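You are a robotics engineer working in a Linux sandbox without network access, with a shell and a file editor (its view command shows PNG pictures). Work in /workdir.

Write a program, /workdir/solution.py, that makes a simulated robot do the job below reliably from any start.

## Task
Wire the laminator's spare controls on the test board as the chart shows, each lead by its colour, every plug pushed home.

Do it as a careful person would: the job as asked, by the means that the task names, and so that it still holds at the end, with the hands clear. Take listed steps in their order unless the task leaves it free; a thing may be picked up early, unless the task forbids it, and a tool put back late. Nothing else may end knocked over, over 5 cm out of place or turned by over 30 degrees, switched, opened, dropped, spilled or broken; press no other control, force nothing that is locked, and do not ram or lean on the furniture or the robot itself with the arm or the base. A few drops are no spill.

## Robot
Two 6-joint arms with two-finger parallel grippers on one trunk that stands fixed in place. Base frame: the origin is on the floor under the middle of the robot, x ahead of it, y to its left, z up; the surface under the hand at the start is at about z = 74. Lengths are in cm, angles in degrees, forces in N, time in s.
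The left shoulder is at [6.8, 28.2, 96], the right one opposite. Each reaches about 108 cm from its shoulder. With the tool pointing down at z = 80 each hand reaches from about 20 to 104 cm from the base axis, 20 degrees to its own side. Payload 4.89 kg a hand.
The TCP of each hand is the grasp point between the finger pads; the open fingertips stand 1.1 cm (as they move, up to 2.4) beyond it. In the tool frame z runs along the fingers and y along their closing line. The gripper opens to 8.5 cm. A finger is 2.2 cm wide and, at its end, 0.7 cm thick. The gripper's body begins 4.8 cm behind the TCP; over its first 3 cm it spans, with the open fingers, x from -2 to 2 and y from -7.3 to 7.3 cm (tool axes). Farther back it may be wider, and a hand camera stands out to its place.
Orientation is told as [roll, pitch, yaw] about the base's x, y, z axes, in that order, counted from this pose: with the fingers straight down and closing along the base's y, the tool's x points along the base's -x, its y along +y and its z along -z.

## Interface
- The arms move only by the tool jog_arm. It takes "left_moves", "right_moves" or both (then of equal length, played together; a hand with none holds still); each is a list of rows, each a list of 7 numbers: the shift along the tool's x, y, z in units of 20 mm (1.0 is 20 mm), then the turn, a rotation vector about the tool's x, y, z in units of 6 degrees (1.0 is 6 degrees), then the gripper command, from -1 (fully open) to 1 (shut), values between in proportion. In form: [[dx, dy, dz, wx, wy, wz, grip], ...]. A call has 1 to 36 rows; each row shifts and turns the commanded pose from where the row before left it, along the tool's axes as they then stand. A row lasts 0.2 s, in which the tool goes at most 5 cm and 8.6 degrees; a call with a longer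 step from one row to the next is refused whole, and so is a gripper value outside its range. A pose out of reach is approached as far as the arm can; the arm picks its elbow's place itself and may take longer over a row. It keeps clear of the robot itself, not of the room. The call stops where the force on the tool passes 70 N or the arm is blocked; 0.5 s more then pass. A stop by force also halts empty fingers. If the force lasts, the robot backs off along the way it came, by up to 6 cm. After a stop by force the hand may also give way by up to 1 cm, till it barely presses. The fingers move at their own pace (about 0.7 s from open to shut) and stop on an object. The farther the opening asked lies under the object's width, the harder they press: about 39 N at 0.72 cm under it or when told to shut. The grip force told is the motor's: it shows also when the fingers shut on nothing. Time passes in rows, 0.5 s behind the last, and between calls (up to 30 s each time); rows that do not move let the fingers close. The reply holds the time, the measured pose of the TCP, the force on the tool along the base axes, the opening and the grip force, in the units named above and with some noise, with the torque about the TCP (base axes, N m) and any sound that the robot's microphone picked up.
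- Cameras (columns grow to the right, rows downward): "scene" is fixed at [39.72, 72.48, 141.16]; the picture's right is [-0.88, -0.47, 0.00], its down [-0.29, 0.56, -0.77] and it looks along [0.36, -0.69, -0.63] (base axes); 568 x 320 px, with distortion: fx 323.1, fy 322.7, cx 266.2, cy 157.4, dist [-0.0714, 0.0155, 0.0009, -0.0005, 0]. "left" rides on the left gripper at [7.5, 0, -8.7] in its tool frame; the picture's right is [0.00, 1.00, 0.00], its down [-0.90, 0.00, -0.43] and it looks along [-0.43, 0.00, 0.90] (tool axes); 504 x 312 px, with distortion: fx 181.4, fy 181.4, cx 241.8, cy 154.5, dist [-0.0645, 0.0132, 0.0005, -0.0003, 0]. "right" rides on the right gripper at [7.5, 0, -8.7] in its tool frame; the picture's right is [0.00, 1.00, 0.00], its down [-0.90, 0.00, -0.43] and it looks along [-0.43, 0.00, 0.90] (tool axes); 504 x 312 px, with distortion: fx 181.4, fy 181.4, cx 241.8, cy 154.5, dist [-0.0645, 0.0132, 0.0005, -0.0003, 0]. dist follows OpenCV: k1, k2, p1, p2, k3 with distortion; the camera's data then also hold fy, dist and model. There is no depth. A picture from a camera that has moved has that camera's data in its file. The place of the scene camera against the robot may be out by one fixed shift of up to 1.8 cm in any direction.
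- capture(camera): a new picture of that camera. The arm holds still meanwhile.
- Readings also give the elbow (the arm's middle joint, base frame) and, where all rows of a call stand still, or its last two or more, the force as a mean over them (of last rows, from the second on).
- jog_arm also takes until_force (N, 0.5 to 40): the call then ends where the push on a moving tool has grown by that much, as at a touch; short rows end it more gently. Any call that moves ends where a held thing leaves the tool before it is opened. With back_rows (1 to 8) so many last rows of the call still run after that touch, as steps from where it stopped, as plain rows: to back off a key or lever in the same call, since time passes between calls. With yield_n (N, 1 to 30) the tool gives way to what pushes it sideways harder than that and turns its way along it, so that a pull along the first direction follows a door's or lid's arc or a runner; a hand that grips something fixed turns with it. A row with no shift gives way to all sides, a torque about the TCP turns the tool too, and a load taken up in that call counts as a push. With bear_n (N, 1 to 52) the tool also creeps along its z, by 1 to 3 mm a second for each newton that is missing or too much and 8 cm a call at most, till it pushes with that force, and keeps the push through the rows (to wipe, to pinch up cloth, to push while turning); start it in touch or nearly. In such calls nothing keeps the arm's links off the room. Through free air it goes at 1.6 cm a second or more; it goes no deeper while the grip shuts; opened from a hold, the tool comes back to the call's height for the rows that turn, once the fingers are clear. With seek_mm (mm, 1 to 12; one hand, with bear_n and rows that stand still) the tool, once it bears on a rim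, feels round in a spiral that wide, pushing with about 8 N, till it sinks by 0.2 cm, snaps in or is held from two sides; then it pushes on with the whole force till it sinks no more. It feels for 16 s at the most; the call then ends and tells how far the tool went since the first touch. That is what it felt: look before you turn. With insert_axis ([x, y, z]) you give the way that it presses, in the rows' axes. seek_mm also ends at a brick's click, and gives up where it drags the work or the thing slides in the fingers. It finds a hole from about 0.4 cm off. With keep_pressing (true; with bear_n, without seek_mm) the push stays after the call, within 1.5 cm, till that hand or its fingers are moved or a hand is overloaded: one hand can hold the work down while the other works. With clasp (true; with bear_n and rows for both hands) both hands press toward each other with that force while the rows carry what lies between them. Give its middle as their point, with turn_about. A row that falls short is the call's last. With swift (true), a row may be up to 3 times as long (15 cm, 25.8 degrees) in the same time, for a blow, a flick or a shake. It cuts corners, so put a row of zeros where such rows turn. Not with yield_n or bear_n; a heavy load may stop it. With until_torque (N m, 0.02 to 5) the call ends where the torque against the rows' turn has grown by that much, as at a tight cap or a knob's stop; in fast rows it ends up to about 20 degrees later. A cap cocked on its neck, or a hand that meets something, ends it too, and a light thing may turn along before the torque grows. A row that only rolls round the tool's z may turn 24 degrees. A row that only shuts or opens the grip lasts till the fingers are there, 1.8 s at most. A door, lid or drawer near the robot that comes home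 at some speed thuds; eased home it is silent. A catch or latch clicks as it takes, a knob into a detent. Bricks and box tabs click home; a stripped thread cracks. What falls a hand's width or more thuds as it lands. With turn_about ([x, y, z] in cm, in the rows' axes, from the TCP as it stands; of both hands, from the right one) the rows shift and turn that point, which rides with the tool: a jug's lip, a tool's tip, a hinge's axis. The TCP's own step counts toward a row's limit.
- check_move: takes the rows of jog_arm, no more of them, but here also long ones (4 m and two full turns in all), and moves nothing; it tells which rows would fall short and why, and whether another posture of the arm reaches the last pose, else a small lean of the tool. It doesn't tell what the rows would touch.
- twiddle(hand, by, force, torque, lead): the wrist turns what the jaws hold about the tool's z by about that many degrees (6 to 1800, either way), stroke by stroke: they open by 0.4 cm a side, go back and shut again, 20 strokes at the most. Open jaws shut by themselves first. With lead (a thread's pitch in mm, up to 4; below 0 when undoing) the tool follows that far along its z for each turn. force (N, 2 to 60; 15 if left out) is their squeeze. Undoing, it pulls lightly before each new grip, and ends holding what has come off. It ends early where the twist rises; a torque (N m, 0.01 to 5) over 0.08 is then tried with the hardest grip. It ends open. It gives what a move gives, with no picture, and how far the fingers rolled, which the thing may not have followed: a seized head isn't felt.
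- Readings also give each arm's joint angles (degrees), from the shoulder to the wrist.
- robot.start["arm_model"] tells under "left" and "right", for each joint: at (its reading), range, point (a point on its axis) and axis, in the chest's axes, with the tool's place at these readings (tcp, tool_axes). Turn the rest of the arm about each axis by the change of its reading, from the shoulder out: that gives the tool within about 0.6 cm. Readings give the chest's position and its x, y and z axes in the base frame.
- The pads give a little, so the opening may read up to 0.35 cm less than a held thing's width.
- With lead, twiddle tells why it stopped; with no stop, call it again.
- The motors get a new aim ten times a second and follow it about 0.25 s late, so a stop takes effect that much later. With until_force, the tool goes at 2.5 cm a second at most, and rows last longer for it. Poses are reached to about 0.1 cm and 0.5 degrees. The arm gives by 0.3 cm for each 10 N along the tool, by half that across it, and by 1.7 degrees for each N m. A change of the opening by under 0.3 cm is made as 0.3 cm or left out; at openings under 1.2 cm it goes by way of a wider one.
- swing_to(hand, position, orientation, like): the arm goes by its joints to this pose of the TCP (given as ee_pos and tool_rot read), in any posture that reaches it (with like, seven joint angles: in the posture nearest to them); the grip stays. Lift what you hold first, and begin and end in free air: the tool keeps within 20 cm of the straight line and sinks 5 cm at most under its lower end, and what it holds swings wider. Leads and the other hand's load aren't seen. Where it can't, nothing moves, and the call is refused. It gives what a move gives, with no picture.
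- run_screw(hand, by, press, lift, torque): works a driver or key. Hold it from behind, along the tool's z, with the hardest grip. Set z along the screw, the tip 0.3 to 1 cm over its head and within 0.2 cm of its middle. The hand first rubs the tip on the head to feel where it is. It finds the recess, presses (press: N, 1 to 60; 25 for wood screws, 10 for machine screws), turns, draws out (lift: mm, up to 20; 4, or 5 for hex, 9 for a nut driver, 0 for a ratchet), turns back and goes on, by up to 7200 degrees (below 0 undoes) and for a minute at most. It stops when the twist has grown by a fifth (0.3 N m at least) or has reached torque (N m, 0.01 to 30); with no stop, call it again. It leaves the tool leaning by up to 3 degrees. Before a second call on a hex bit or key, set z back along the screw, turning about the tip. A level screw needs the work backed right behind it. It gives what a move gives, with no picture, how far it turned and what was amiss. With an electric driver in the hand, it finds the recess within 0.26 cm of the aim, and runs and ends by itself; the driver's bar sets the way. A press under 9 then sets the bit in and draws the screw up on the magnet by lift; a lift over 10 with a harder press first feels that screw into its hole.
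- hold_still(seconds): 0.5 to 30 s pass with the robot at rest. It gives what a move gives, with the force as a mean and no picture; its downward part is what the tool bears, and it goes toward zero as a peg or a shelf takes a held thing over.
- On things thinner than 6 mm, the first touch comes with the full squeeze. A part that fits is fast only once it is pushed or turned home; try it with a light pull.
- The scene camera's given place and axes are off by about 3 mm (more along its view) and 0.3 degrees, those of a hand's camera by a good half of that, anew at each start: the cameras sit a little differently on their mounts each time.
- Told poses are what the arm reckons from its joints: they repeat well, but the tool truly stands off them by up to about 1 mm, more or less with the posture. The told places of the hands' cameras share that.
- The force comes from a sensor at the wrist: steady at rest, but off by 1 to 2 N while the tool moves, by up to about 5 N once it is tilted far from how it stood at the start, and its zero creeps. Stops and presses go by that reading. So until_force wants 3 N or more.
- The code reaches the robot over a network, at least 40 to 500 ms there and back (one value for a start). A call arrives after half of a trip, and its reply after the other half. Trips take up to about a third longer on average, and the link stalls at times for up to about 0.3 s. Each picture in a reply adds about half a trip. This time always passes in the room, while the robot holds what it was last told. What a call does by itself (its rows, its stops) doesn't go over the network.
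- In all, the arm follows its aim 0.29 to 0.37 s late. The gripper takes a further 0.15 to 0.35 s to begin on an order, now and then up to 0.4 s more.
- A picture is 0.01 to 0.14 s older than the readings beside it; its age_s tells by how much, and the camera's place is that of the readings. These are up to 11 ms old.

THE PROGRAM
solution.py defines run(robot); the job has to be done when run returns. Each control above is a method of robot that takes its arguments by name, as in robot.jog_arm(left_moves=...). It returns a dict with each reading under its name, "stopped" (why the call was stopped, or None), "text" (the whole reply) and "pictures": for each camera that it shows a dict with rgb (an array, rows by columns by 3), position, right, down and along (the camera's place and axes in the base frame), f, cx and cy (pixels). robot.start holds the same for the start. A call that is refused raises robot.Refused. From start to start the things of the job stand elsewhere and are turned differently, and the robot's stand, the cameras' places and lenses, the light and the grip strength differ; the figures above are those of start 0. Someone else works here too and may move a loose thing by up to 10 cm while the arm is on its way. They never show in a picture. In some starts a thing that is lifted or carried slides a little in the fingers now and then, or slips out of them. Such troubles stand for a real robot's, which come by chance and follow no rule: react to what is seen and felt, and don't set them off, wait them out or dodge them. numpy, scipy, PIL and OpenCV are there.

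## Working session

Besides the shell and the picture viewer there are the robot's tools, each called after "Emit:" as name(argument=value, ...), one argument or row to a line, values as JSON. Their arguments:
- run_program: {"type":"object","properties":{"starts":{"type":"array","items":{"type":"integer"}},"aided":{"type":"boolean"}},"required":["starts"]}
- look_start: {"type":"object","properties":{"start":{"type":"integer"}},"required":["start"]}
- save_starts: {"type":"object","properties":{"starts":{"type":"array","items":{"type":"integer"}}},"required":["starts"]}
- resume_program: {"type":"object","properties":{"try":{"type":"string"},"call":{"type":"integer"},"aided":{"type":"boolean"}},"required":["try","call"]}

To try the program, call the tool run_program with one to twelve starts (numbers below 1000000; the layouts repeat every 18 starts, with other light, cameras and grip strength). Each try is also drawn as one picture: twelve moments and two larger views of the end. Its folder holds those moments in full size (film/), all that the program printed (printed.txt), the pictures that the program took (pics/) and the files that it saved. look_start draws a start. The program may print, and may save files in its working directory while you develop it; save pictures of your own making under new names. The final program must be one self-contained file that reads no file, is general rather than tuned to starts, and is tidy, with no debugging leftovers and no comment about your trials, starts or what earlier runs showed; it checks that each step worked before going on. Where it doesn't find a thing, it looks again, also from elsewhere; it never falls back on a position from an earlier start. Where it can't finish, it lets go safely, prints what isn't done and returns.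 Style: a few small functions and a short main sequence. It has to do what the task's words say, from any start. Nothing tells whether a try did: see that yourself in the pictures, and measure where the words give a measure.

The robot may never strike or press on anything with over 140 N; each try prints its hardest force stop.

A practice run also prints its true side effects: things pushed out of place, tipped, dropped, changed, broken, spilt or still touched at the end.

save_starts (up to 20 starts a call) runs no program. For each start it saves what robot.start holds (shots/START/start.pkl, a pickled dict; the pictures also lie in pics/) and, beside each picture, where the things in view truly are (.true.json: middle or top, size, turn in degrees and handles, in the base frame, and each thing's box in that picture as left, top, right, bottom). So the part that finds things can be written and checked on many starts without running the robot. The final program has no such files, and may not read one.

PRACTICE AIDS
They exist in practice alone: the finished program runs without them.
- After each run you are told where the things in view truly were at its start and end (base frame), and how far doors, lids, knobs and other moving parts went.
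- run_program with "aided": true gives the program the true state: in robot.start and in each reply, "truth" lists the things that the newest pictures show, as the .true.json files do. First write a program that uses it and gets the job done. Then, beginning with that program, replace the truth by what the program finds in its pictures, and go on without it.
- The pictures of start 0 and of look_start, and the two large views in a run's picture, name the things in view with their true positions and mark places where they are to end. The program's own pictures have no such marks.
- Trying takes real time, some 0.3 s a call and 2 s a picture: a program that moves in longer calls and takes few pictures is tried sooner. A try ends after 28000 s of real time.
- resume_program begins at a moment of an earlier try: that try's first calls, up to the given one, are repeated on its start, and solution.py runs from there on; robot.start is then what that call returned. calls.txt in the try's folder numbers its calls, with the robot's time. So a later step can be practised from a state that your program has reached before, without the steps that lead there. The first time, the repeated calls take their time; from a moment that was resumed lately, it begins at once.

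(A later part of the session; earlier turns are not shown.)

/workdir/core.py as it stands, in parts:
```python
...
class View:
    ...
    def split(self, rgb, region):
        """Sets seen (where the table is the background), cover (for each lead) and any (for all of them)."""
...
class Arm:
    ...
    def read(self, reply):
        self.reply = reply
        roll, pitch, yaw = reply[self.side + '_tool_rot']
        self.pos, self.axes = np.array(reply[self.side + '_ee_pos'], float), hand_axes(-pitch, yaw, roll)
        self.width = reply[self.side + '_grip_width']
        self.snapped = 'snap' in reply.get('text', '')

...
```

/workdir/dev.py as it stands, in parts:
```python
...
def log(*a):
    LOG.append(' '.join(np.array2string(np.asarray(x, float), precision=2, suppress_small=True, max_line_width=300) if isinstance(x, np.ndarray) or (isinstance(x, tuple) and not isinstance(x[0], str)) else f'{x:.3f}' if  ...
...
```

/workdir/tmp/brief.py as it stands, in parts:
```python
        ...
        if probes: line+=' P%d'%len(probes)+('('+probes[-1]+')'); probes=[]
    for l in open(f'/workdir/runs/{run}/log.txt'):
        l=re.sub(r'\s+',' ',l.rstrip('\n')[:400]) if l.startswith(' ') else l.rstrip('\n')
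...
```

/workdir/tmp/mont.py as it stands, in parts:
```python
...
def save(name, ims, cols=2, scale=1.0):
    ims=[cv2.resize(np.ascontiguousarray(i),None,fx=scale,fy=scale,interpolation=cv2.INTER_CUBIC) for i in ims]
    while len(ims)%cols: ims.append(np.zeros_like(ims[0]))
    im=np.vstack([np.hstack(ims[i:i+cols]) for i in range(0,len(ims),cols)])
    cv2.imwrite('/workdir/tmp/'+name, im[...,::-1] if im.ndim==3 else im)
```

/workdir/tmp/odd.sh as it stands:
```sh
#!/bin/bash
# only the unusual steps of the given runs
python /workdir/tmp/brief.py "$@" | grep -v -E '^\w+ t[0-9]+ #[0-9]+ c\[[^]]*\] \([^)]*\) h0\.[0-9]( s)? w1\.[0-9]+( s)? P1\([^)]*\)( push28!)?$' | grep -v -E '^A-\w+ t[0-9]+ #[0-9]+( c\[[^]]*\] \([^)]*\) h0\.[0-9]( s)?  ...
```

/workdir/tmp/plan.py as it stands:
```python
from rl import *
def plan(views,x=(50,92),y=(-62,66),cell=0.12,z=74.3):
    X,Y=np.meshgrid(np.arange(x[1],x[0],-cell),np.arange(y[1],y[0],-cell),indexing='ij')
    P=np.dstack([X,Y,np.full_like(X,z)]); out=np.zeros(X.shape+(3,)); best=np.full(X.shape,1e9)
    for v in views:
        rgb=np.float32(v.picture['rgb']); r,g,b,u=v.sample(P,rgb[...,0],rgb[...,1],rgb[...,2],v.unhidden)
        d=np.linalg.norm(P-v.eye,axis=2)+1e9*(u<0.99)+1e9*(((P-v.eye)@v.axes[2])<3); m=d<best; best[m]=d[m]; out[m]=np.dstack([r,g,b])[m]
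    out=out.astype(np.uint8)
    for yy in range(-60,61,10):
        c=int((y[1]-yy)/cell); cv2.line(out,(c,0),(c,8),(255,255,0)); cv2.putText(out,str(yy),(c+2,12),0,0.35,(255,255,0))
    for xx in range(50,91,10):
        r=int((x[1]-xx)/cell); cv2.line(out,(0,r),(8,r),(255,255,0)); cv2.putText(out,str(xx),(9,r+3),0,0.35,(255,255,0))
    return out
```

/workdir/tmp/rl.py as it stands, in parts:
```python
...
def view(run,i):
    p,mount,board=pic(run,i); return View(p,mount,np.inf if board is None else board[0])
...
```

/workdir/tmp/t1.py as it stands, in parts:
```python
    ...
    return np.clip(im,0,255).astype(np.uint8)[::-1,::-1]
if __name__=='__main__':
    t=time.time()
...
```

Emit:
run_program(
  starts=[1,2,4,5,6,8,9,10,11,12,13,14],
)

```text
start 1: the program ran to its end; ended at 1371 s after 768 calls; force stops 0; side effects: none; picture: runs/010_start1/film.png
truly, at the start (base frame, cm): blue lead middle [70.4, 29.6, 74.3]; blue plug middle [81.0, 33.0, 74.7], turned -97.0 degrees; blue plug middle [80.3, 27.4, 74.7], turned -97.0 degrees; purple lead middle [61.9, 33.4, 74.3]; purple plug middle [70.8, 39.4, 74.7], turned -71.0 degrees; purple plug middle [72.6, 34.1, 74.7], turned -71.0 degrees; red lead middle [68.6, 7.0, 74.3]; red plug middle [78.6, 10.3, 74.7], turned -87.0 degrees; red plug middle [78.9, 4.7, 74.7], turned -87.0 degrees; orange lead middle [71.7, 15.8, 74.3]; orange plug middle [81.4, 19.5, 74.7], turned -84.0 degrees; orange plug middle [82.0, 14.0, 74.7], turned -84.0 degrees; white lead middle [72.5, -9.8, 74.3]; white plug middle [82.5, -13.5, 74.7], turned -124.0 degrees; white plug middle [79.1, -17.9, 74.7], turned -126.0 degrees; yellow lead middle [70.4, -0.3, 74.6]
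truly, at the end (base frame, cm): blue lead middle [76.1, 36.3, 76.1]; blue plug middle [85.9, 41.7, 78.0], turned -90.0 degrees; blue plug middle [85.9, 35.3, 78.0], turned -90.0 degrees; purple lead middle [75.9, 24.9, 76.1]; purple plug middle [85.9, 30.5, 78.0], turned -91.0 degrees; purple plug middle [85.9, 19.3, 78.0], turned -90.0 degrees; red lead middle [76.1, 19.1, 75.9]; red plug middle [85.6, 25.7, 78.0], turned -90.0 degrees; red plug middle [85.6, 13.0, 78.0], turned -90.0 degrees; orange lead middle [75.9, 2.5, 76.1]; orange plug middle [85.6, 8.2, 78.0], turned -90.0 degrees; orange plug middle [85.6, -3.0, 78.0], turned -90.0 degrees; white lead middle [77.5, -8.0, 76.2]; white plug middle [85.6, 3.4, 78.0], turned -91.0 degrees; white plug middle [85.6, -19.0, 78.0], turned -90.0 degrees; yellow lead middle [77.3, -15.5, 76.7]
fails 0 probes 16 grasps 24 pulls 1

start 2: the program ran to its end; ended at 1392 s after 796 calls; force stops 0; side effects: none; picture: runs/010_start2/film.png
truly, at the start (base frame, cm): blue lead middle [65.2, 34.8, 74.5]; blue plug middle [75.3, 31.1, 74.7], turned -121.0 degrees; blue plug middle [72.3, 26.7, 74.7], turned -126.0 degrees; purple lead middle [71.9, 39.0, 74.3]; purple plug middle [82.3, 41.7, 74.7], turned -91.0 degrees; purple plug middle [82.2, 36.1, 74.7], turned -92.0 degrees; red lead middle [66.5, 7.7, 74.3]; red plug middle [76.7, 10.1, 74.7], turned -93.0 degrees; red plug middle [76.5, 4.5, 74.7], turned -93.0 degrees; orange lead middle [67.0, 16.8, 74.3]; orange plug middle [76.4, 21.4, 74.7], turned -79.0 degrees; orange plug middle [77.5, 15.9, 74.7], turned -79.0 degrees; white lead middle [62.9, -9.0, 74.3]; white plug middle [72.6, -4.0, 74.7], turned -77.0 degrees;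 white plug middle [73.3, -10.9, 74.7], turned -84.0 degrees; yellow lead middle [70.5, -3.6, 74.3]
truly, at the end (base frame, cm): blue lead middle [75.7, 38.1, 76.0]; blue plug middle [85.9, 41.7, 78.0], turned -90.0 degrees; blue plug middle [85.9, 35.3, 78.0], turned -90.0 degrees; purple lead middle [75.9, 24.9, 76.1]; purple plug middle [85.9, 30.5, 78.0], turned -90.0 degrees; purple plug middle [85.8, 19.3, 78.0], turned -90.0 degrees; red lead middle [76.1, 19.2, 75.9]; red plug middle [85.6, 25.7, 78.0], turned -90.0 degrees; red plug middle [85.6, 13.0, 78.0], turned -90.0 degrees; orange lead middle [75.9, 2.6, 76.0]; orange plug middle [85.6, 8.2, 78.0], turned -90.0 degrees; orange plug middle [85.6, -3.0, 78.0], turned -90.0 degrees; white lead middle [77.4, -7.9, 76.3]; white plug middle [85.6, 3.4, 78.0], turned -90.0 degrees; white plug middle [85.6, -19.0, 78.0], turned -90.0 degrees; yellow lead middle [76.4, -15.8, 76.0]
fails 0 probes 16 grasps 24 pulls 2

start 4: the program ran to its end; ended at 1528 s after 884 calls; force stops 0; side effects: none; picture: runs/010_start4/film.png
truly, at the start (base frame, cm): blue lead middle [63.8, 30.4, 74.3]; blue plug middle [74.4, 32.5, 74.7], turned -93.0 degrees; blue plug middle [74.1, 27.0, 74.7], turned -93.0 degrees; purple lead middle [67.3, 44.5, 74.3]; purple plug middle [77.7, 46.7, 74.7], turned -93.0 degrees; purple plug middle [77.4, 41.1, 74.7], turned -93.0 degrees; red lead middle [70.4, 2.9, 74.3]; red plug middle [80.0, 7.3, 74.7], turned -81.0 degrees; red plug middle [80.8, 1.7, 74.7], turned -81.0 degrees; orange lead middle [70.2, 15.3, 74.3]; orange plug middle [79.2, 20.6, 74.7], turned -75.0 degrees; orange plug middle [80.7, 15.2, 74.7], turned -75.0 degrees; white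 lead middle [65.7, -11.8, 74.4]; white plug middle [75.9, -12.5, 74.7], turned -110.0 degrees; white plug middle [74.7, -17.7, 74.7], turned -108.0 degrees; yellow lead middle [68.7, -6.1, 74.4]
truly, at the end (base frame, cm): blue lead middle [75.7, 38.2, 76.0]; blue plug middle [85.9, 41.7, 78.0], turned -90.0 degrees; blue plug middle [85.9, 35.3, 78.0], turned -90.0 degrees; purple lead middle [75.9, 24.9, 76.1]; purple plug middle [85.9, 30.5, 78.0], turned -90.0 degrees; purple plug middle [85.9, 19.3, 78.0], turned -90.0 degrees; red lead middle [76.1, 19.2, 75.9]; red plug middle [85.6, 25.7, 78.0], turned -90.0 degrees; red plug middle [85.6, 13.0, 78.0], turned -90.0 degrees; orange lead middle [75.9, 2.5, 76.1]; orange plug middle [85.6, 8.1, 78.0], turned -90.0 degrees; orange plug middle [85.6, -3.0, 78.0], turned -90.0 degrees; white lead middle [77.6, -7.9, 75.8]; white plug middle [85.6, 3.4, 78.0], turned -90.0 degrees; white plug middle [85.6, -19.0, 78.0], turned -90.0 degrees; yellow lead middle [76.7, 1.1, 74.8]
Not done: no yellow plug in relay coil.
Not done: no yellow plug in thermostat switch.
fails 0 probes 15 grasps 22 pulls 6

start 5: the program ran to its end; ended at 1354 s after 859 calls; force stops 0; side effects: none; picture: runs/010_start5/film.png
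truly, at the start (base frame, cm): blue lead middle [67.9, 28.0, 74.3]; blue plug middle [77.8, 32.0, 74.7], turned -81.0 degrees; blue plug middle [78.6, 27.3, 74.7], turned -82.0 degrees; purple lead middle [70.0, 41.5, 74.3]; purple plug middle [79.9, 45.6, 74.7], turned -82.0 degrees; purple plug middle [80.6, 40.1, 74.7], turned -82.0 degrees; red lead middle [69.9, 5.7, 74.3]; red plug middle [79.8, 9.2, 74.7], turned -86.0 degrees; red plug middle [80.2, 3.6, 74.7], turned -86.0 degrees; orange lead middle [72.1, 21.1, 74.3]; orange plug middle [82.6, 19.8, 74.7], turned -112.0 degrees; orange plug middle [80.3, 14.6, 74.7], turned -112.0 degrees; white lead middle [71.4, -17.0, 74.3]; white plug middle [81.1, -12.1, 74.7], turned -75.0 degrees; white plug middle [81.7, -17.7, 74.7], turned -80.0 degrees; yellow lead middle [64.2, -2.3, 74.3]
truly, at the end (base frame, cm): blue lead middle [75.8, 37.8, 76.0]; blue plug middle [85.9, 41.7, 78.0], turned -90.0 degrees; blue plug middle [85.9, 35.3, 78.0], turned -90.0 degrees; purple lead middle [75.9, 24.9, 76.1]; purple plug middle [85.9, 30.5, 78.0], turned -90.0 degrees; purple plug middle [85.8, 19.3, 78.0], turned -90.0 degrees; red lead middle [76.1, 19.1, 75.9]; red plug middle [85.6, 25.7, 78.0], turned -90.0 degrees; red plug middle [85.6, 13.0, 78.0], turned -90.0 degrees; orange lead middle [75.9, 2.5, 76.1]; orange plug middle [85.6, 8.1, 78.0], turned -90.0 degrees; orange plug middle [85.6, -3.0, 78.0], turned -90.0 degrees; white lead middle [77.4, -7.9, 76.2]; white plug middle [85.6, 3.4, 78.0], turned -90.0 degrees; white plug middle [85.6, -19.0, 78.0], turned -91.0 degrees; yellow lead middle [76.4, -15.8, 76.0]
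fails 0 probes 17 grasps 24 pulls 5

start 6: the program ran to its end; ended at 1277 s after 805 calls; force stops 0; side effects: none; picture: runs/010_start6/film.png
truly, at the start (base frame, cm): blue lead middle [69.8, 24.5, 74.5]; blue plug middle [78.8, 30.6, 74.7], turned -68.0 degrees; blue plug middle [80.4, 25.3, 74.7], turned -72.0 degrees; purple lead middle [69.9, 43.3, 74.3]; purple plug middle [80.5, 42.2, 74.7], turned -111.0 degrees; purple plug middle [78.5, 37.0, 74.7], turned -111.0 degrees; red lead middle [70.6, 12.1, 74.3]; red plug middle [81.0, 10.6, 74.7], turned -114.0 degrees; red plug middle [78.7, 5.5, 74.7], turned -115.0 degrees; orange lead middle [72.2, 19.2, 74.3]; orange plug middle [82.5, 20.3, 74.7], turned -98.0 degrees; orange plug middle [81.8, 15.2, 74.7], turned -96.0 degrees; white lead middle [64.3, -15.9, 74.4]; white plug middle [73.5, -10.6, 74.7], turned -75.0 degrees; white plug middle [74.9, -16.0, 74.7], turned -77.0 degrees; yellow lead middle [71.4, -6.7, 74.3]
truly, at the end (base frame, cm): blue lead middle [75.8, 38.0, 76.0]; blue plug middle [85.9, 41.7, 78.0], turned -90.0 degrees; blue plug middle [85.9, 35.3, 78.0], turned -90.0 degrees; purple lead middle [75.9, 24.9, 76.1]; purple plug middle [85.9, 30.5, 78.0], turned -90.0 degrees; purple plug middle [85.8, 19.3, 78.0], turned -90.0 degrees; red lead middle [76.1, 19.1, 76.0]; red plug middle [85.6, 25.7, 78.0], turned -90.0 degrees; red plug middle [85.6, 13.0, 78.0], turned -90.0 degrees; orange lead middle [75.9, 2.5, 76.1]; orange plug middle [85.6, 8.2, 78.0], turned -90.0 degrees; orange plug middle [85.6, -3.0, 78.0], turned -90.0 degrees; white lead middle [77.4, -7.9, 76.2]; white plug middle [85.6, 3.4, 78.0], turned -90.0 degrees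; white plug middle [85.6, -19.0, 78.0], turned -90.0 degrees; yellow lead middle [76.4, -15.8, 76.0]
fails 0 probes 19 grasps 24 pulls 2

start 8: the program ran to its end; ended at 1563 s after 752 calls; force stops 0; side effects: none; picture: runs/010_start8/film.png
truly, at the start (base frame, cm): blue lead middle [65.7, 30.9, 74.3]; blue plug middle [76.5, 31.2, 74.7], turned -104.0 degrees; blue plug middle [75.2, 25.7, 74.7], turned -104.0 degrees; purple lead middle [69.3, 45.2, 74.3]; purple plug middle [80.0, 44.8, 74.7], turned -107.0 degrees; purple plug middle [78.3, 39.5, 74.7], turned -107.0 degrees; red lead middle [68.3, 7.7, 74.3]; red plug middle [78.8, 7.9, 74.7], turned -104.0 degrees; red plug middle [77.4, 2.5, 74.7], turned -104.0 degrees; orange lead middle [72.0, 21.7, 74.3]; orange plug middle [82.2, 23.8, 74.7], turned -94.0 degrees; orange plug middle [81.9, 18.2, 74.7], turned -94.0 degrees; white lead middle [63.2, -8.6, 74.3]; white plug middle [73.2, -12.0, 74.7], turned -123.0 degrees; white plug middle [70.1, -16.8, 74.7], turned -126.0 degrees; yellow lead middle [71.2, -5.2, 74.3]
truly, at the end (base frame, cm): blue lead middle [75.8, 37.8, 75.9]; blue plug middle [85.9, 41.7, 78.0], turned -90.0 degrees; blue plug middle [85.9, 35.3, 78.0], turned -90.0 degrees; purple lead middle [75.9, 24.9, 76.1]; purple plug middle [85.8, 30.5, 78.0], turned -90.0 degrees; purple plug middle [85.9, 19.3, 78.0], turned -90.0 degrees; red lead middle [76.1, 19.2, 75.9]; red plug middle [85.6, 25.7, 78.0], turned -90.0 degrees; red plug middle [85.6, 13.0, 78.0], turned -90.0 degrees; orange lead middle [75.9, 2.5, 76.0]; orange plug middle [85.6, 8.1, 78.0], turned -90.0 degrees; orange plug middle [85.6, -3.0, 78.0], turned -90.0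 degrees; white lead middle [77.4, -8.0, 76.2]; white plug middle [85.6, 3.4, 77.9], turned -90.0 degrees; white plug middle [85.6, -19.0, 78.0], turned -90.0 degrees; yellow lead middle [76.4, -15.8, 76.0]
fails 0 probes 16 grasps 24 pulls 0

start 9: the program ran to its end; ended at 1772 s after 882 calls; force stops 0; side effects: none; picture: runs/010_start9/film.png
truly, at the start (base frame, cm): blue lead middle [67.7, 33.0, 74.4]; blue plug middle [78.3, 31.3, 74.7], turned -112.0 degrees; blue plug middle [76.4, 26.7, 74.7], turned -111.0 degrees; purple lead middle [67.3, 39.6, 74.4]; purple plug middle [77.0, 44.1, 74.7], turned -81.0 degrees; purple plug middle [77.9, 38.5, 74.7], turned -81.0 degrees; red lead middle [69.1, 10.8, 74.4]; red plug middle [79.5, 8.7, 74.7], turned -117.0 degrees; red plug middle [76.7, 3.8, 74.7], turned -116.0 degrees; orange lead middle [67.8, 10.9, 74.5]; orange plug middle [74.2, 18.8, 74.7], turned -55.0 degrees; orange plug middle [76.8, 15.9, 74.7], turned -51.0 degrees; white lead middle [69.3, -10.6, 74.3]; white plug middle [79.5, -13.1, 74.7], turned -119.0 degrees; white plug middle [76.8, -18.0, 74.7], turned -120.0 degrees; yellow lead middle [63.7, -0.4, 74.3]
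truly, at the end (base frame, cm): blue lead middle [77.4, 34.2, 76.8]; blue plug middle [85.9, 41.7, 78.0], turned -90.0 degrees; blue plug middle [85.9, 35.3, 78.0], turned -90.0 degrees; purple lead middle [77.2, 25.9, 76.8]; purple plug middle [85.9, 30.5, 78.0], turned 91.0 degrees; purple plug middle [85.8, 19.4, 78.0], turned 89.0 degrees; red lead middle [70.3, 18.3, 75.5]; red plug middle [58.1, 12.7, 72.2], turned 119.0 degrees; red plug middle [85.6, 25.7, 77.9], turned -90.0 degrees; orange lead middle [71.4, 14.9, 75.2]; orange plug middle [62.4, 12.8, 74.7], turned -61.0 degrees; orange plug middle [61.3, 14.9, 74.8], turned -106.0 degrees; white lead middle [77.4, -7.8, 76.2]; white plug middle [85.6, 3.3, 78.0], turned -90.0 degrees; white plug middle [85.6, -19.0, 78.0], turned -91.0 degrees; yellow lead middle [76.4, -15.7, 76.0]
CAP
fails 0 probes 13 grasps 21 pulls 11

start 10: the program ran to its end; ended at 1752 s after 915 calls; force stops 0; side effects: none; picture: runs/010_start10/film.png
truly, at the start (base frame, cm): blue lead middle [70.0, 31.5, 74.3]; blue plug middle [80.6, 33.0, 74.7], turned -97.0 degrees; blue plug middle [79.9, 27.5, 74.7], turned -97.0 degrees; purple lead middle [61.4, 38.0, 74.2]; purple plug middle [71.0, 42.8, 74.7], turned -78.0 degrees; purple plug middle [72.1, 37.4, 74.7], turned -78.0 degrees; red lead middle [66.5, 4.8, 74.6]; red plug middle [74.6, 9.9, 74.8], turned 132.0 degrees; red plug middle [76.6, 5.8, 74.7], turned 90.0 degrees; orange lead middle [68.3, 15.5, 74.3]; orange plug middle [77.8, 19.9, 74.7], turned -81.0 degrees; orange plug middle [78.7, 14.3, 74.7], turned -81.0 degrees; white lead middle [59.8, -17.8, 74.1]; white plug middle [68.2, -11.5, 74.7], turned -69.0 degrees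; white plug middle [70.3, -16.7, 74.7], turned -69.0 degrees; yellow lead middle [69.9, -3.6, 74.3]
truly, at the end (base frame, cm): blue lead middle [75.8, 38.0, 75.9]; blue plug middle [85.9, 41.7, 78.0], turned -90.0 degrees; blue plug middle [85.9, 35.3, 78.0], turned -90.0 degrees; purple lead middle [75.9, 24.8, 76.1]; purple plug middle [85.9, 30.5, 78.0], turned -90.0 degrees; purple plug middle [85.8, 19.3, 78.0], turned -90.0 degrees; red lead middle [77.4, 19.1, 76.4]; red plug middle [85.6, 25.7, 78.0], turned 90.0 degrees; red plug middle [85.6, 13.0, 78.0], turned 89.0 degrees; orange lead middle [75.9, 2.5, 76.1]; orange plug middle [85.5, 8.2, 78.0], turned -90.0 degrees; orange plug middle [85.6, -3.0, 78.0], turned -90.0 degrees; white lead middle [77.4, -7.8, 76.2]; white plug middle [85.6, 3.3, 78.0], turned -90.0 degrees; white plug middle [85.6, -19.0, 78.0], turned -91.0 degrees; yellow lead middle [76.4, -16.2, 75.9]
CAP
fails 0 probes 15 grasps 23 pulls 5

start 11: the program ran to its end; ended at 1769 s after 986 calls; force stops 0; side effects: none; picture: runs/010_start11/film.png
truly, at the start (base frame, cm): blue lead middle [66.5, 27.4, 74.3]; blue plug middle [77.0, 29.4, 74.7], turned -94.0 degrees; blue plug middle [76.6, 23.8, 74.7], turned -94.0 degrees; purple lead middle [64.3, 37.9, 74.3]; purple plug middle [73.8, 42.8, 74.7], turned -78.0 degrees; purple plug middle [75.0, 37.3, 74.7], turned -78.0 degrees; red lead middle [66.2, 9.3, 74.4]; red plug middle [76.6, 8.8, 74.7], turned -106.0 degrees; red plug middle [75.2, 4.0, 74.7], turned -107.0 degrees; orange lead middle [64.7, 16.2, 74.3]; orange plug middle [74.9, 19.5, 74.7], turned -87.0 degrees; orange plug middle [74.5, 14.5, 74.7], turned -80.0 degrees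; white lead middle [63.9, -13.2, 74.3]; white plug middle [74.4, -12.8, 74.7], turned -103.0 degrees; white plug middle [73.1, -18.2, 74.7], turned -103.0 degrees; yellow lead middle [71.5, -8.8, 74.3]
truly, at the end (base frame, cm): blue lead middle [75.8, 38.2, 76.0]; blue plug middle [85.8, 41.7, 78.0], turned -91.0 degrees; blue plug middle [85.9, 35.3, 78.0], turned -90.0 degrees; purple lead middle [75.9, 24.9, 76.1]; purple plug middle [85.9, 30.5, 78.0], turned -91.0 degrees; purple plug middle [85.8, 19.3, 78.0], turned -90.0 degrees; red lead middle [76.1, 19.2, 75.9]; red plug middle [85.6, 25.7, 78.0], turned -91.0 degrees; red plug middle [85.6, 13.0, 78.0], turned -90.0 degrees; orange lead middle [79.1, -2.5, 77.4]; orange plug middle [85.6, 8.1, 78.0], turned -89.0 degrees; orange plug middle [85.6, -3.0, 78.0], turned -90.0 degrees; white lead middle [79.6, -8.1, 77.5]; white plug middle [85.6, 3.3, 77.9], turned 91.0 degrees; white plug middle [85.6, -19.0, 78.0], turned 89.0 degrees; yellow lead middle [76.6, -16.7, 76.3]
CAP
fails 0 probes 16 grasps 24 pulls 12

start 12: the program ran to its end; ended at 1753 s after 1001 calls; force stops 0; side effects: none; picture: runs/010_start12/film.png
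truly, at the start (base frame, cm): blue lead middle [72.4, 35.3, 74.3]; blue plug middle [82.4, 31.3, 74.7], turned -127.0 degrees; blue plug middle [79.0, 26.8, 74.7], turned -127.0 degrees; purple lead middle [63.4, 38.9, 74.3]; purple plug middle [74.0, 40.4, 74.7], turned -98.0 degrees; purple plug middle [73.3, 35.0, 74.7], turned -96.0 degrees; red lead middle [70.1, 8.2, 74.6]; red plug middle [80.5, 9.7, 74.7], turned -94.0 degrees; red plug middle [79.9, 4.2, 74.7], turned -100.0 degrees; orange lead middle [69.9, 11.5, 74.3]; orange plug middle [77.3, 18.7, 74.7], turned -61.0 degrees; orange plug middle [80.2, 14.0, 74.7], turned -62.0 degrees; white lead middle [64.9, -18.9, 74.3]; white plug middle [73.6, -12.9, 74.7], turned -71.0 degrees; white plug middle [75.4, -18.1, 74.7], turned -71.0 degrees; yellow lead middle [69.9, 1.6, 74.5]
truly, at the end (base frame, cm): blue lead middle [75.8, 37.1, 74.7]; blue plug middle [73.6, 47.1, 74.8], turned -14.0 degrees; blue plug middle [76.2, 47.1, 74.8], turned 1.0 degrees; purple lead middle [79.0, 26.5, 75.9]; purple plug middle [85.8, 19.4, 78.0], turned 89.0 degrees; purple plug middle [73.2, 22.6, 74.9], turned -64.0 degrees; red lead middle [76.2, 18.5, 76.0]; red plug middle [85.6, 25.7, 78.0], turned -90.0 degrees; red plug middle [85.6, 12.9, 78.0], turned -90.0 degrees; orange lead middle [75.9, 2.5, 76.0]; orange plug middle [85.6, 8.1, 77.9], turned -90.0 degrees; orange plug middle [85.6, -3.0, 78.0], turned -90.0 degrees; white lead middle [77.4, -7.9, 76.3]; white plug middle [85.6, 3.4, 78.0], turned -90.0 degrees; white plug middle [85.6, -19.0, 78.0], turned -90.0 degrees; yellow lead middle [76.4, -16.1, 76.1]
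CAP
fails 0 probes 17 grasps 21 pulls 16

start 13: the program ran to its end; ended at 1566 s after 988 calls; force stops 0; side effects: none; picture: runs/010_start13/film.png
truly, at the start (base frame, cm): blue lead middle [62.8, 26.9, 74.3]; blue plug middle [73.2, 29.8, 74.7], turned -89.0 degrees; blue plug middle [73.3, 24.3, 74.7], turned -89.0 degrees; purple lead middle [71.6, 46.3, 74.3]; purple plug middle [82.2, 44.8, 74.7], turned -114.0 degrees; purple plug middle [80.0, 39.6, 74.7], turned -114.0 degrees; red lead middle [70.6, -0.2, 74.4]; red plug middle [77.8, 7.5, 74.7], turned -59.0 degrees; red plug middle [80.7, 2.8, 74.7], turned -58.0 degrees; orange lead middle [69.5, 15.3, 74.3]; orange plug middle [79.5, 18.5, 74.7], turned -88.0 degrees; orange plug middle [79.7, 12.9, 74.7], turned -88.0 degrees; white lead middle [64.3, -17.2, 74.3]; white plug middle [74.0, -13.0, 74.7], turned -82.0 degrees; white plug middle [74.7, -18.6, 74.7], turned -82.0 degrees; yellow lead middle [69.2, -4.8, 74.4]
truly, at the end (base frame, cm): blue lead middle [75.7, 37.9, 76.1]; blue plug middle [85.8, 41.7, 78.0], turned -90.0 degrees; blue plug middle [85.8, 35.3, 78.0], turned -90.0 degrees; purple lead middle [75.9, 24.9, 76.1]; purple plug middle [85.8, 30.5, 78.0], turned -90.0 degrees; purple plug middle [85.8, 19.4, 78.0], turned -90.0 degrees; red lead middle [77.0, 16.6, 76.3]; red plug middle [85.6, 25.7, 78.0], turned -90.0 degrees; red plug middle [85.6, 13.0, 78.0], turned -89.0 degrees; orange lead middle [76.7, 5.0, 76.2]; orange plug middle [85.6, 8.2, 78.0], turned -91.0 degrees; orange plug middle [85.6, -3.0, 78.0], turned -90.0 degrees; white lead middle [77.4, -7.8, 76.0]; white plug middle [85.6, 3.4, 78.0], turned -89.0 degrees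; white plug middle [85.6, -18.9, 78.0], turned -91.0 degrees; yellow lead middle [76.4, -15.8, 76.0]
fails 1 probes 16 grasps 25 pulls 10

start 14: the program ran to its end; ended at 1571 s after 1026 calls; force stops 0; side effects: none; picture: runs/010_start14/film.png
truly, at the start (base frame, cm): blue lead middle [61.5, 24.8, 74.2]; blue plug middle [70.5, 30.6, 74.7], turned -72.0 degrees; blue plug middle [72.2, 25.3, 74.7], turned -72.0 degrees; purple lead middle [69.3, 36.9, 74.3]; purple plug middle [78.1, 42.9, 74.7], turned -71.0 degrees; purple plug middle [80.0, 37.6, 74.7], turned -71.0 degrees; red lead middle [71.9, 6.8, 74.3]; red plug middle [82.1, 9.7, 74.7], turned -90.0 degrees; red plug middle [81.8, 4.1, 74.7], turned -89.0 degrees; orange lead middle [64.0, 7.6, 74.4]; orange plug middle [73.9, 11.1, 74.7], turned -84.0 degrees; orange plug middle [74.2, 5.9, 74.7], turned -86.0 degrees; white lead middle [65.5, -13.1, 74.3]; white plug middle [76.0, -14.1, 74.7], turned -111.0 degrees; white plug middle [74.0, -19.3, 74.7], turned -111.0 degrees; yellow lead middle [71.3, -4.1, 74.3]
truly, at the end (base frame, cm): blue lead middle [75.8, 38.3, 75.9]; blue plug middle [85.9, 41.7, 78.0], turned -90.0 degrees; blue plug middle [85.9, 35.3, 78.0], turned -90.0 degrees; purple lead middle [75.9, 24.8, 76.1]; purple plug middle [85.8, 30.5, 78.0], turned -90.0 degrees; purple plug middle [85.8, 19.3, 78.0], turned -90.0 degrees; red lead middle [79.5, 14.4, 77.1]; red plug middle [85.6, 25.7, 78.0], turned -90.0 degrees; red plug middle [86.0, 14.1, 75.2], turned -23.0 degrees; orange lead middle [77.9, 5.1, 77.4]; orange plug middle [85.6, 8.1, 78.0], turned 91.0 degrees; orange plug middle [85.6, -3.0, 78.0], turned 89.0 degrees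; white lead middle [77.4, -7.9, 76.1]; white plug middle [85.6, 3.3, 78.0], turned -90.0 degrees; white plug middle [85.6, -19.0, 78.0], turned -91.0 degrees; yellow lead middle [76.4, -15.8, 76.0]
Not done: no red plug in power unit A.
fails 0 probes 15 grasps 23 pulls 6
```

```bash
cd /workdir && tmp/odd.sh 010_start4 010_start9 010_start10 010_start11 | sed 's/ checks.*//' | grep -v -E "^(whi|blu)1 .*h0\.[0-9] w1\.[0-9]+ s P1\([^)]*\) push28!$" | cut -c1-130
```

```text
===== 010_start4
A-red t186 #28 c[0.3] (73,12 z1.0 y-53 p-9) h1.2
A-red t200 #34 c[2.3] PULL0.3@(65,20 y-25)+(-4,2) pw0.28 f0 ->(-4,2)
A-gre t415 #74 c[0.0 0.0] (81,-37 z0.8 y-35 p1) h0.0 w1.40 to(75,-12 y0 r6.1) s LAID[-0.16, 0.04, 0.63]
bla1 t589 #98 c[4.3] PULL3.4@(73,-22 y60)+(-4,-7) s dz0.3 pw0.28 f2 ->(-4,-7)
bla1 t618 #101 c[1.5] PULL2.2@(70,-29 y93)+(0,-8) s dz0.3 pw0.32 f4 ->(0,-8)
yel2 t809 #131 c[4.0 2.5] PULL1.4@(72,2 y-60)+(-2,3) pw0.32 f1 ->(-2,4)
yel2 t835 #134
whi2 t856 #143 c[0.1 0.9] (73,7 z1.1 y-17 p-8) h0.5 w1.40 s P2(0,1 d0.23) push28:0.39 push40!
whi1 t916 #149 c[1.9] PULL1.2@(70,-7 y85)+(-0,-3) pw0.32 f2 ->(-0,-3)
whi1 t943 #152 c[1.9] PULL0.7@(69,-11 y78)+(-1,-3) pw0.32 f1 ->(-1,-3)
yel2 t1039 #232
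yel2 t1494 #244
===== 010_start9
A-red t149 #22 c[0.0 0.0] (80,9 z0.7 y-27 p1) h0.0 w1.37 to(75,29 y0 r5.9) s s LAID[-0.03, 0.1, 1.43]
A-whi t301 #44 c[0.0 0.0] (80,-13 z1.0 y-29 p1) h0.0 w1.39 to(75,12 y0 r5.9) LAID[0.22, -2.89, 0.01]
A-whi t359 #50 c[2.5] PULL0.8@(67,-2 y-44)+(-5,5) s dz0.2 pw0.31 f1 ->(-5,5)
A-gre t515 #71 c[1.8] PULL0.3@(68,-28 y-36)+(-5,4) pw0.24 f0 ->(-5,4)
whi1 t1023 #137 c[2.0] PULL2.0@(69,-10 y61)+(-1,-3) pw0.31 f1 ->(-1,-3)
ora2 t1146 #157 c[2.9 4.0] PULL1.4@(68,22 y42)+(-7,-6) pw0.31 f0 ->(-7,-6)
ora2 t1179 #160 c[4.7 4.7] PULL1.2@(65,16 y74)+(-2,-8) pw0.31 f-0 ->(-2,-8)
ora2 t1211 #163 c[5.2 5.6] PULL4.1@(62,11 y49)+(2,-2) s dz0.5
ora2 t1234 #166 c[7.0 4.7] PULL2.6@(63,6 y87)+(-0,-9) pw0.31 f0 ->(-0,-9)
ora2 t1267 #169 c[5.0 5.2] PULL0.6@(62,-3 y92)+(0,-9) pw0.29 f0 ->(0,-9)
ora2 t1302 #172 c[4.7 4.5] PULL5.3@(61,-8 y57)+(2,-2) s dz0.6
ora2 t1325 #175 c[3.3 5.4] PULL1.4@(63,-13 y102)+(2,-9) pw0.29 f0 ->(2,-9)
ora2 t1370 #181 c[5.1] PULL3.7@(61,-27 y99)+(1,-6) dz8.5
red1 t1482 #196 c[0.1] NONE
red1 t1499 #202 c[5.6]
red1 t1509 #205 c[7.8]
red1 t1517 #208 c[9.6]
red1 t1525 #211 c[11.7]
red1 t1532 #214 c[13.7]
red1 t1540 #217 c[15.9]
===== 010_start10
A-red t205 #28 c[0.3] (69,14 z1.0 y-71 p7) h1.6
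A-red t221 #34 c[2.4] PULL0.5@(64,26 y-53)+(-2,2) pw0.29 f0 ->(-2,2)
A-whi t395 #59 c[0.3] (69,-8 z0.9 y-62 p-1) h1.0 s dz0.2 w1.41 to(73,5 y0 r3.2) laid
bla2 t591 #89 c[4.3 2.6] PULL7.0@(66,-4 y-9)+(-5,1) s dz0.2 pw1.41 f1
bla2 t616 #92 c[4.3 1.6] PULL2.5@(61,-4 y10)+(1,5) s dz0.3 pw0.24 f1 ->(1,5)
bla2 t646 #95 c[3.9 9.2] PULL2.7@(66,-0 y-30)+(-4,2) s dz0.2 pw0.33 f2 ->(-4,3)
bla2 t678 #98 c[6.2 3.1]
bla2 t693 #104 c[6.2 5.8]
bla2 t708 #110 c[7.9 9.6]
bla2 t716 #113 c[10.2 6.4]
bla2 t730 #119 c[9.9 11.5]
bla2 t1104 #238 c[3.5 0.6] (72,-15 z0.7 y53 p0) h1.3
bla2 t1600 #244 c[2.6 3.0] PULL1.2@(70,-20 y89)+(-0,-6) s dz0.3 pw0.11 f2
bla1 t1688 #253 c[3.5]
bla1 t1695 #256 c[5.2]
bla1 t1702 #259 c[16.2]
bla1 t1709 #262 c[9.2]
bla1 t1717 #265 c[11.3]
bla1 t1749 #275
===== 010_start11
A-blu t71 #10 c[0.4] (71,35 z1.0 y-62 p-6) h1.1
A-blu t86 #16 c[2.4] PULL0.5@(64,44 y-38)+(-2,2) pw0.27 f0 ->(-2,2)
A-blu t114 #19 c[0.2] (70,38 z1.2 y-44 p-2) h1.0 w1.40 to(73,49 y0 r2.9) laid
A-red t233 #37 c[0.6] (71,12 z0.8 y-58 p-3) h1.2
A-red t247 #43 c[2.5] PULL0.4@(68,17 y-59)+(-3,4) pw0.27 f-0 ->(-3,4)
A-gre t523 #86 c[1.9] PULL0.6@(69,-23 y-60)+(-3,5) pw0.27 f1 ->(-3,5)
whi2 t928 #146 c[5.0 8.8]
whi2 t935 #149 c[5.0 3.2] PULL4.2@(72,-16 y51)+(-3,-3) pw0.47 f1 s ->(-1,-1)
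whi2 t968 #152 c[2.1 5.2] PULL7.1@(76,-19 y87)+(-0,-8) pw0.27 f2 s ->(0,-1)
whi2 t997 #155 c[3.8 4.0] PULL4.1@(77,-13 y97)+(-5,-1) s dz0.3 pw0.35 f2 s ->(-1,0)
whi2 t1026 #158 c[2.5 3.4] PULL5.7@(76,-14 y98)+(-3,-1) s dz0.3 pw0.23 f3 ->(-3,-1)
whi1 t1114 #167 c[10.8] PULL1.3@(74,8 y-31)+(-3,2) pw0.27 f2 ->(-3,2)
whi1 t1140 #170 c[10.6] PULL0.6@(72,9 y-14)+(-9,2) pw0.31 f1 s ->(-5,1)
pur2 t1407 #213 c[2.6 3.2] PULL0.2@(65,36 y26)+(-3,-1) pw0.31 f0 ->(-3,-1)
whi1 t1192 #248 c[1.8] PULL3.3@(68,5 y-1)+(-3,0) pw0.31 f2 s ->(-2,-0)
whi1 t1675 #251 c[0.8] (81,7 z0.9 y19 p1) h1.4
whi1 t1688 #257 c[2.9] PULL1.3@(68,3 y5)+(-6,-0) s dz0.2 pw0.31 f2 s ->(-2,-0)
```

```bash
cd /workdir/tmp && cat > story.py <<'E'
"""Plan views of each survey of a run: story.py RUN FROM TO [ylo yhi] (step numbers); without steps lists them."""
from plan import *
import sys,re
def steps(run):
    L=open(f'/workdir/runs/{run}/log.txt').read().split('\n'); out=[]
    for k,l in enumerate(L):
        if l and l[0]!=' ' and not l.startswith(('board','check')) and k+3<len(L) and L[k+3].startswith('    pic'):
            out.append((int(L[k+1].split()[1]),('A-'+l.split()[1][:3]) if l.startswith('aside') else l.split()[0][:3]+str(l.count("'")//2)))
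    return out
def tile(run,i,name,half=22,yc=None,cell=0.16):
    V=[view(run,j) for j in (i,i+1,i+2)]; y=V[1].eye[1] if yc is None else yc
    im=plan(V[1:2],x=(56,89),y=(y-half,y+half),cell=cell)[:int(33/cell),:int(2*half/cell)]
    im=np.ascontiguousarray(im); cv2.putText(im,f'{run[9:]} #{i} {name}',(3,im.shape[0]-4),0,0.45,(255,255,255)); return im
if __name__=='__main__':
    ims=[]
    for arg in sys.argv[1:]:
        run,sel=arg.split(':'); run=run[:3]+'_start'+run[4:]; S=dict(steps(run))
        for part in sel.split(','):
            a,b=(part.split('-')*2)[:2] if '-' in part else (part,part)
            ims+=[tile(run,i,S[i]) for i in S if int(a)<=i<=int(b)]
    save('a.png',ims,6,1.0); print(len(ims))
E
python story.py 010_4:44-140
```

```text
20
```

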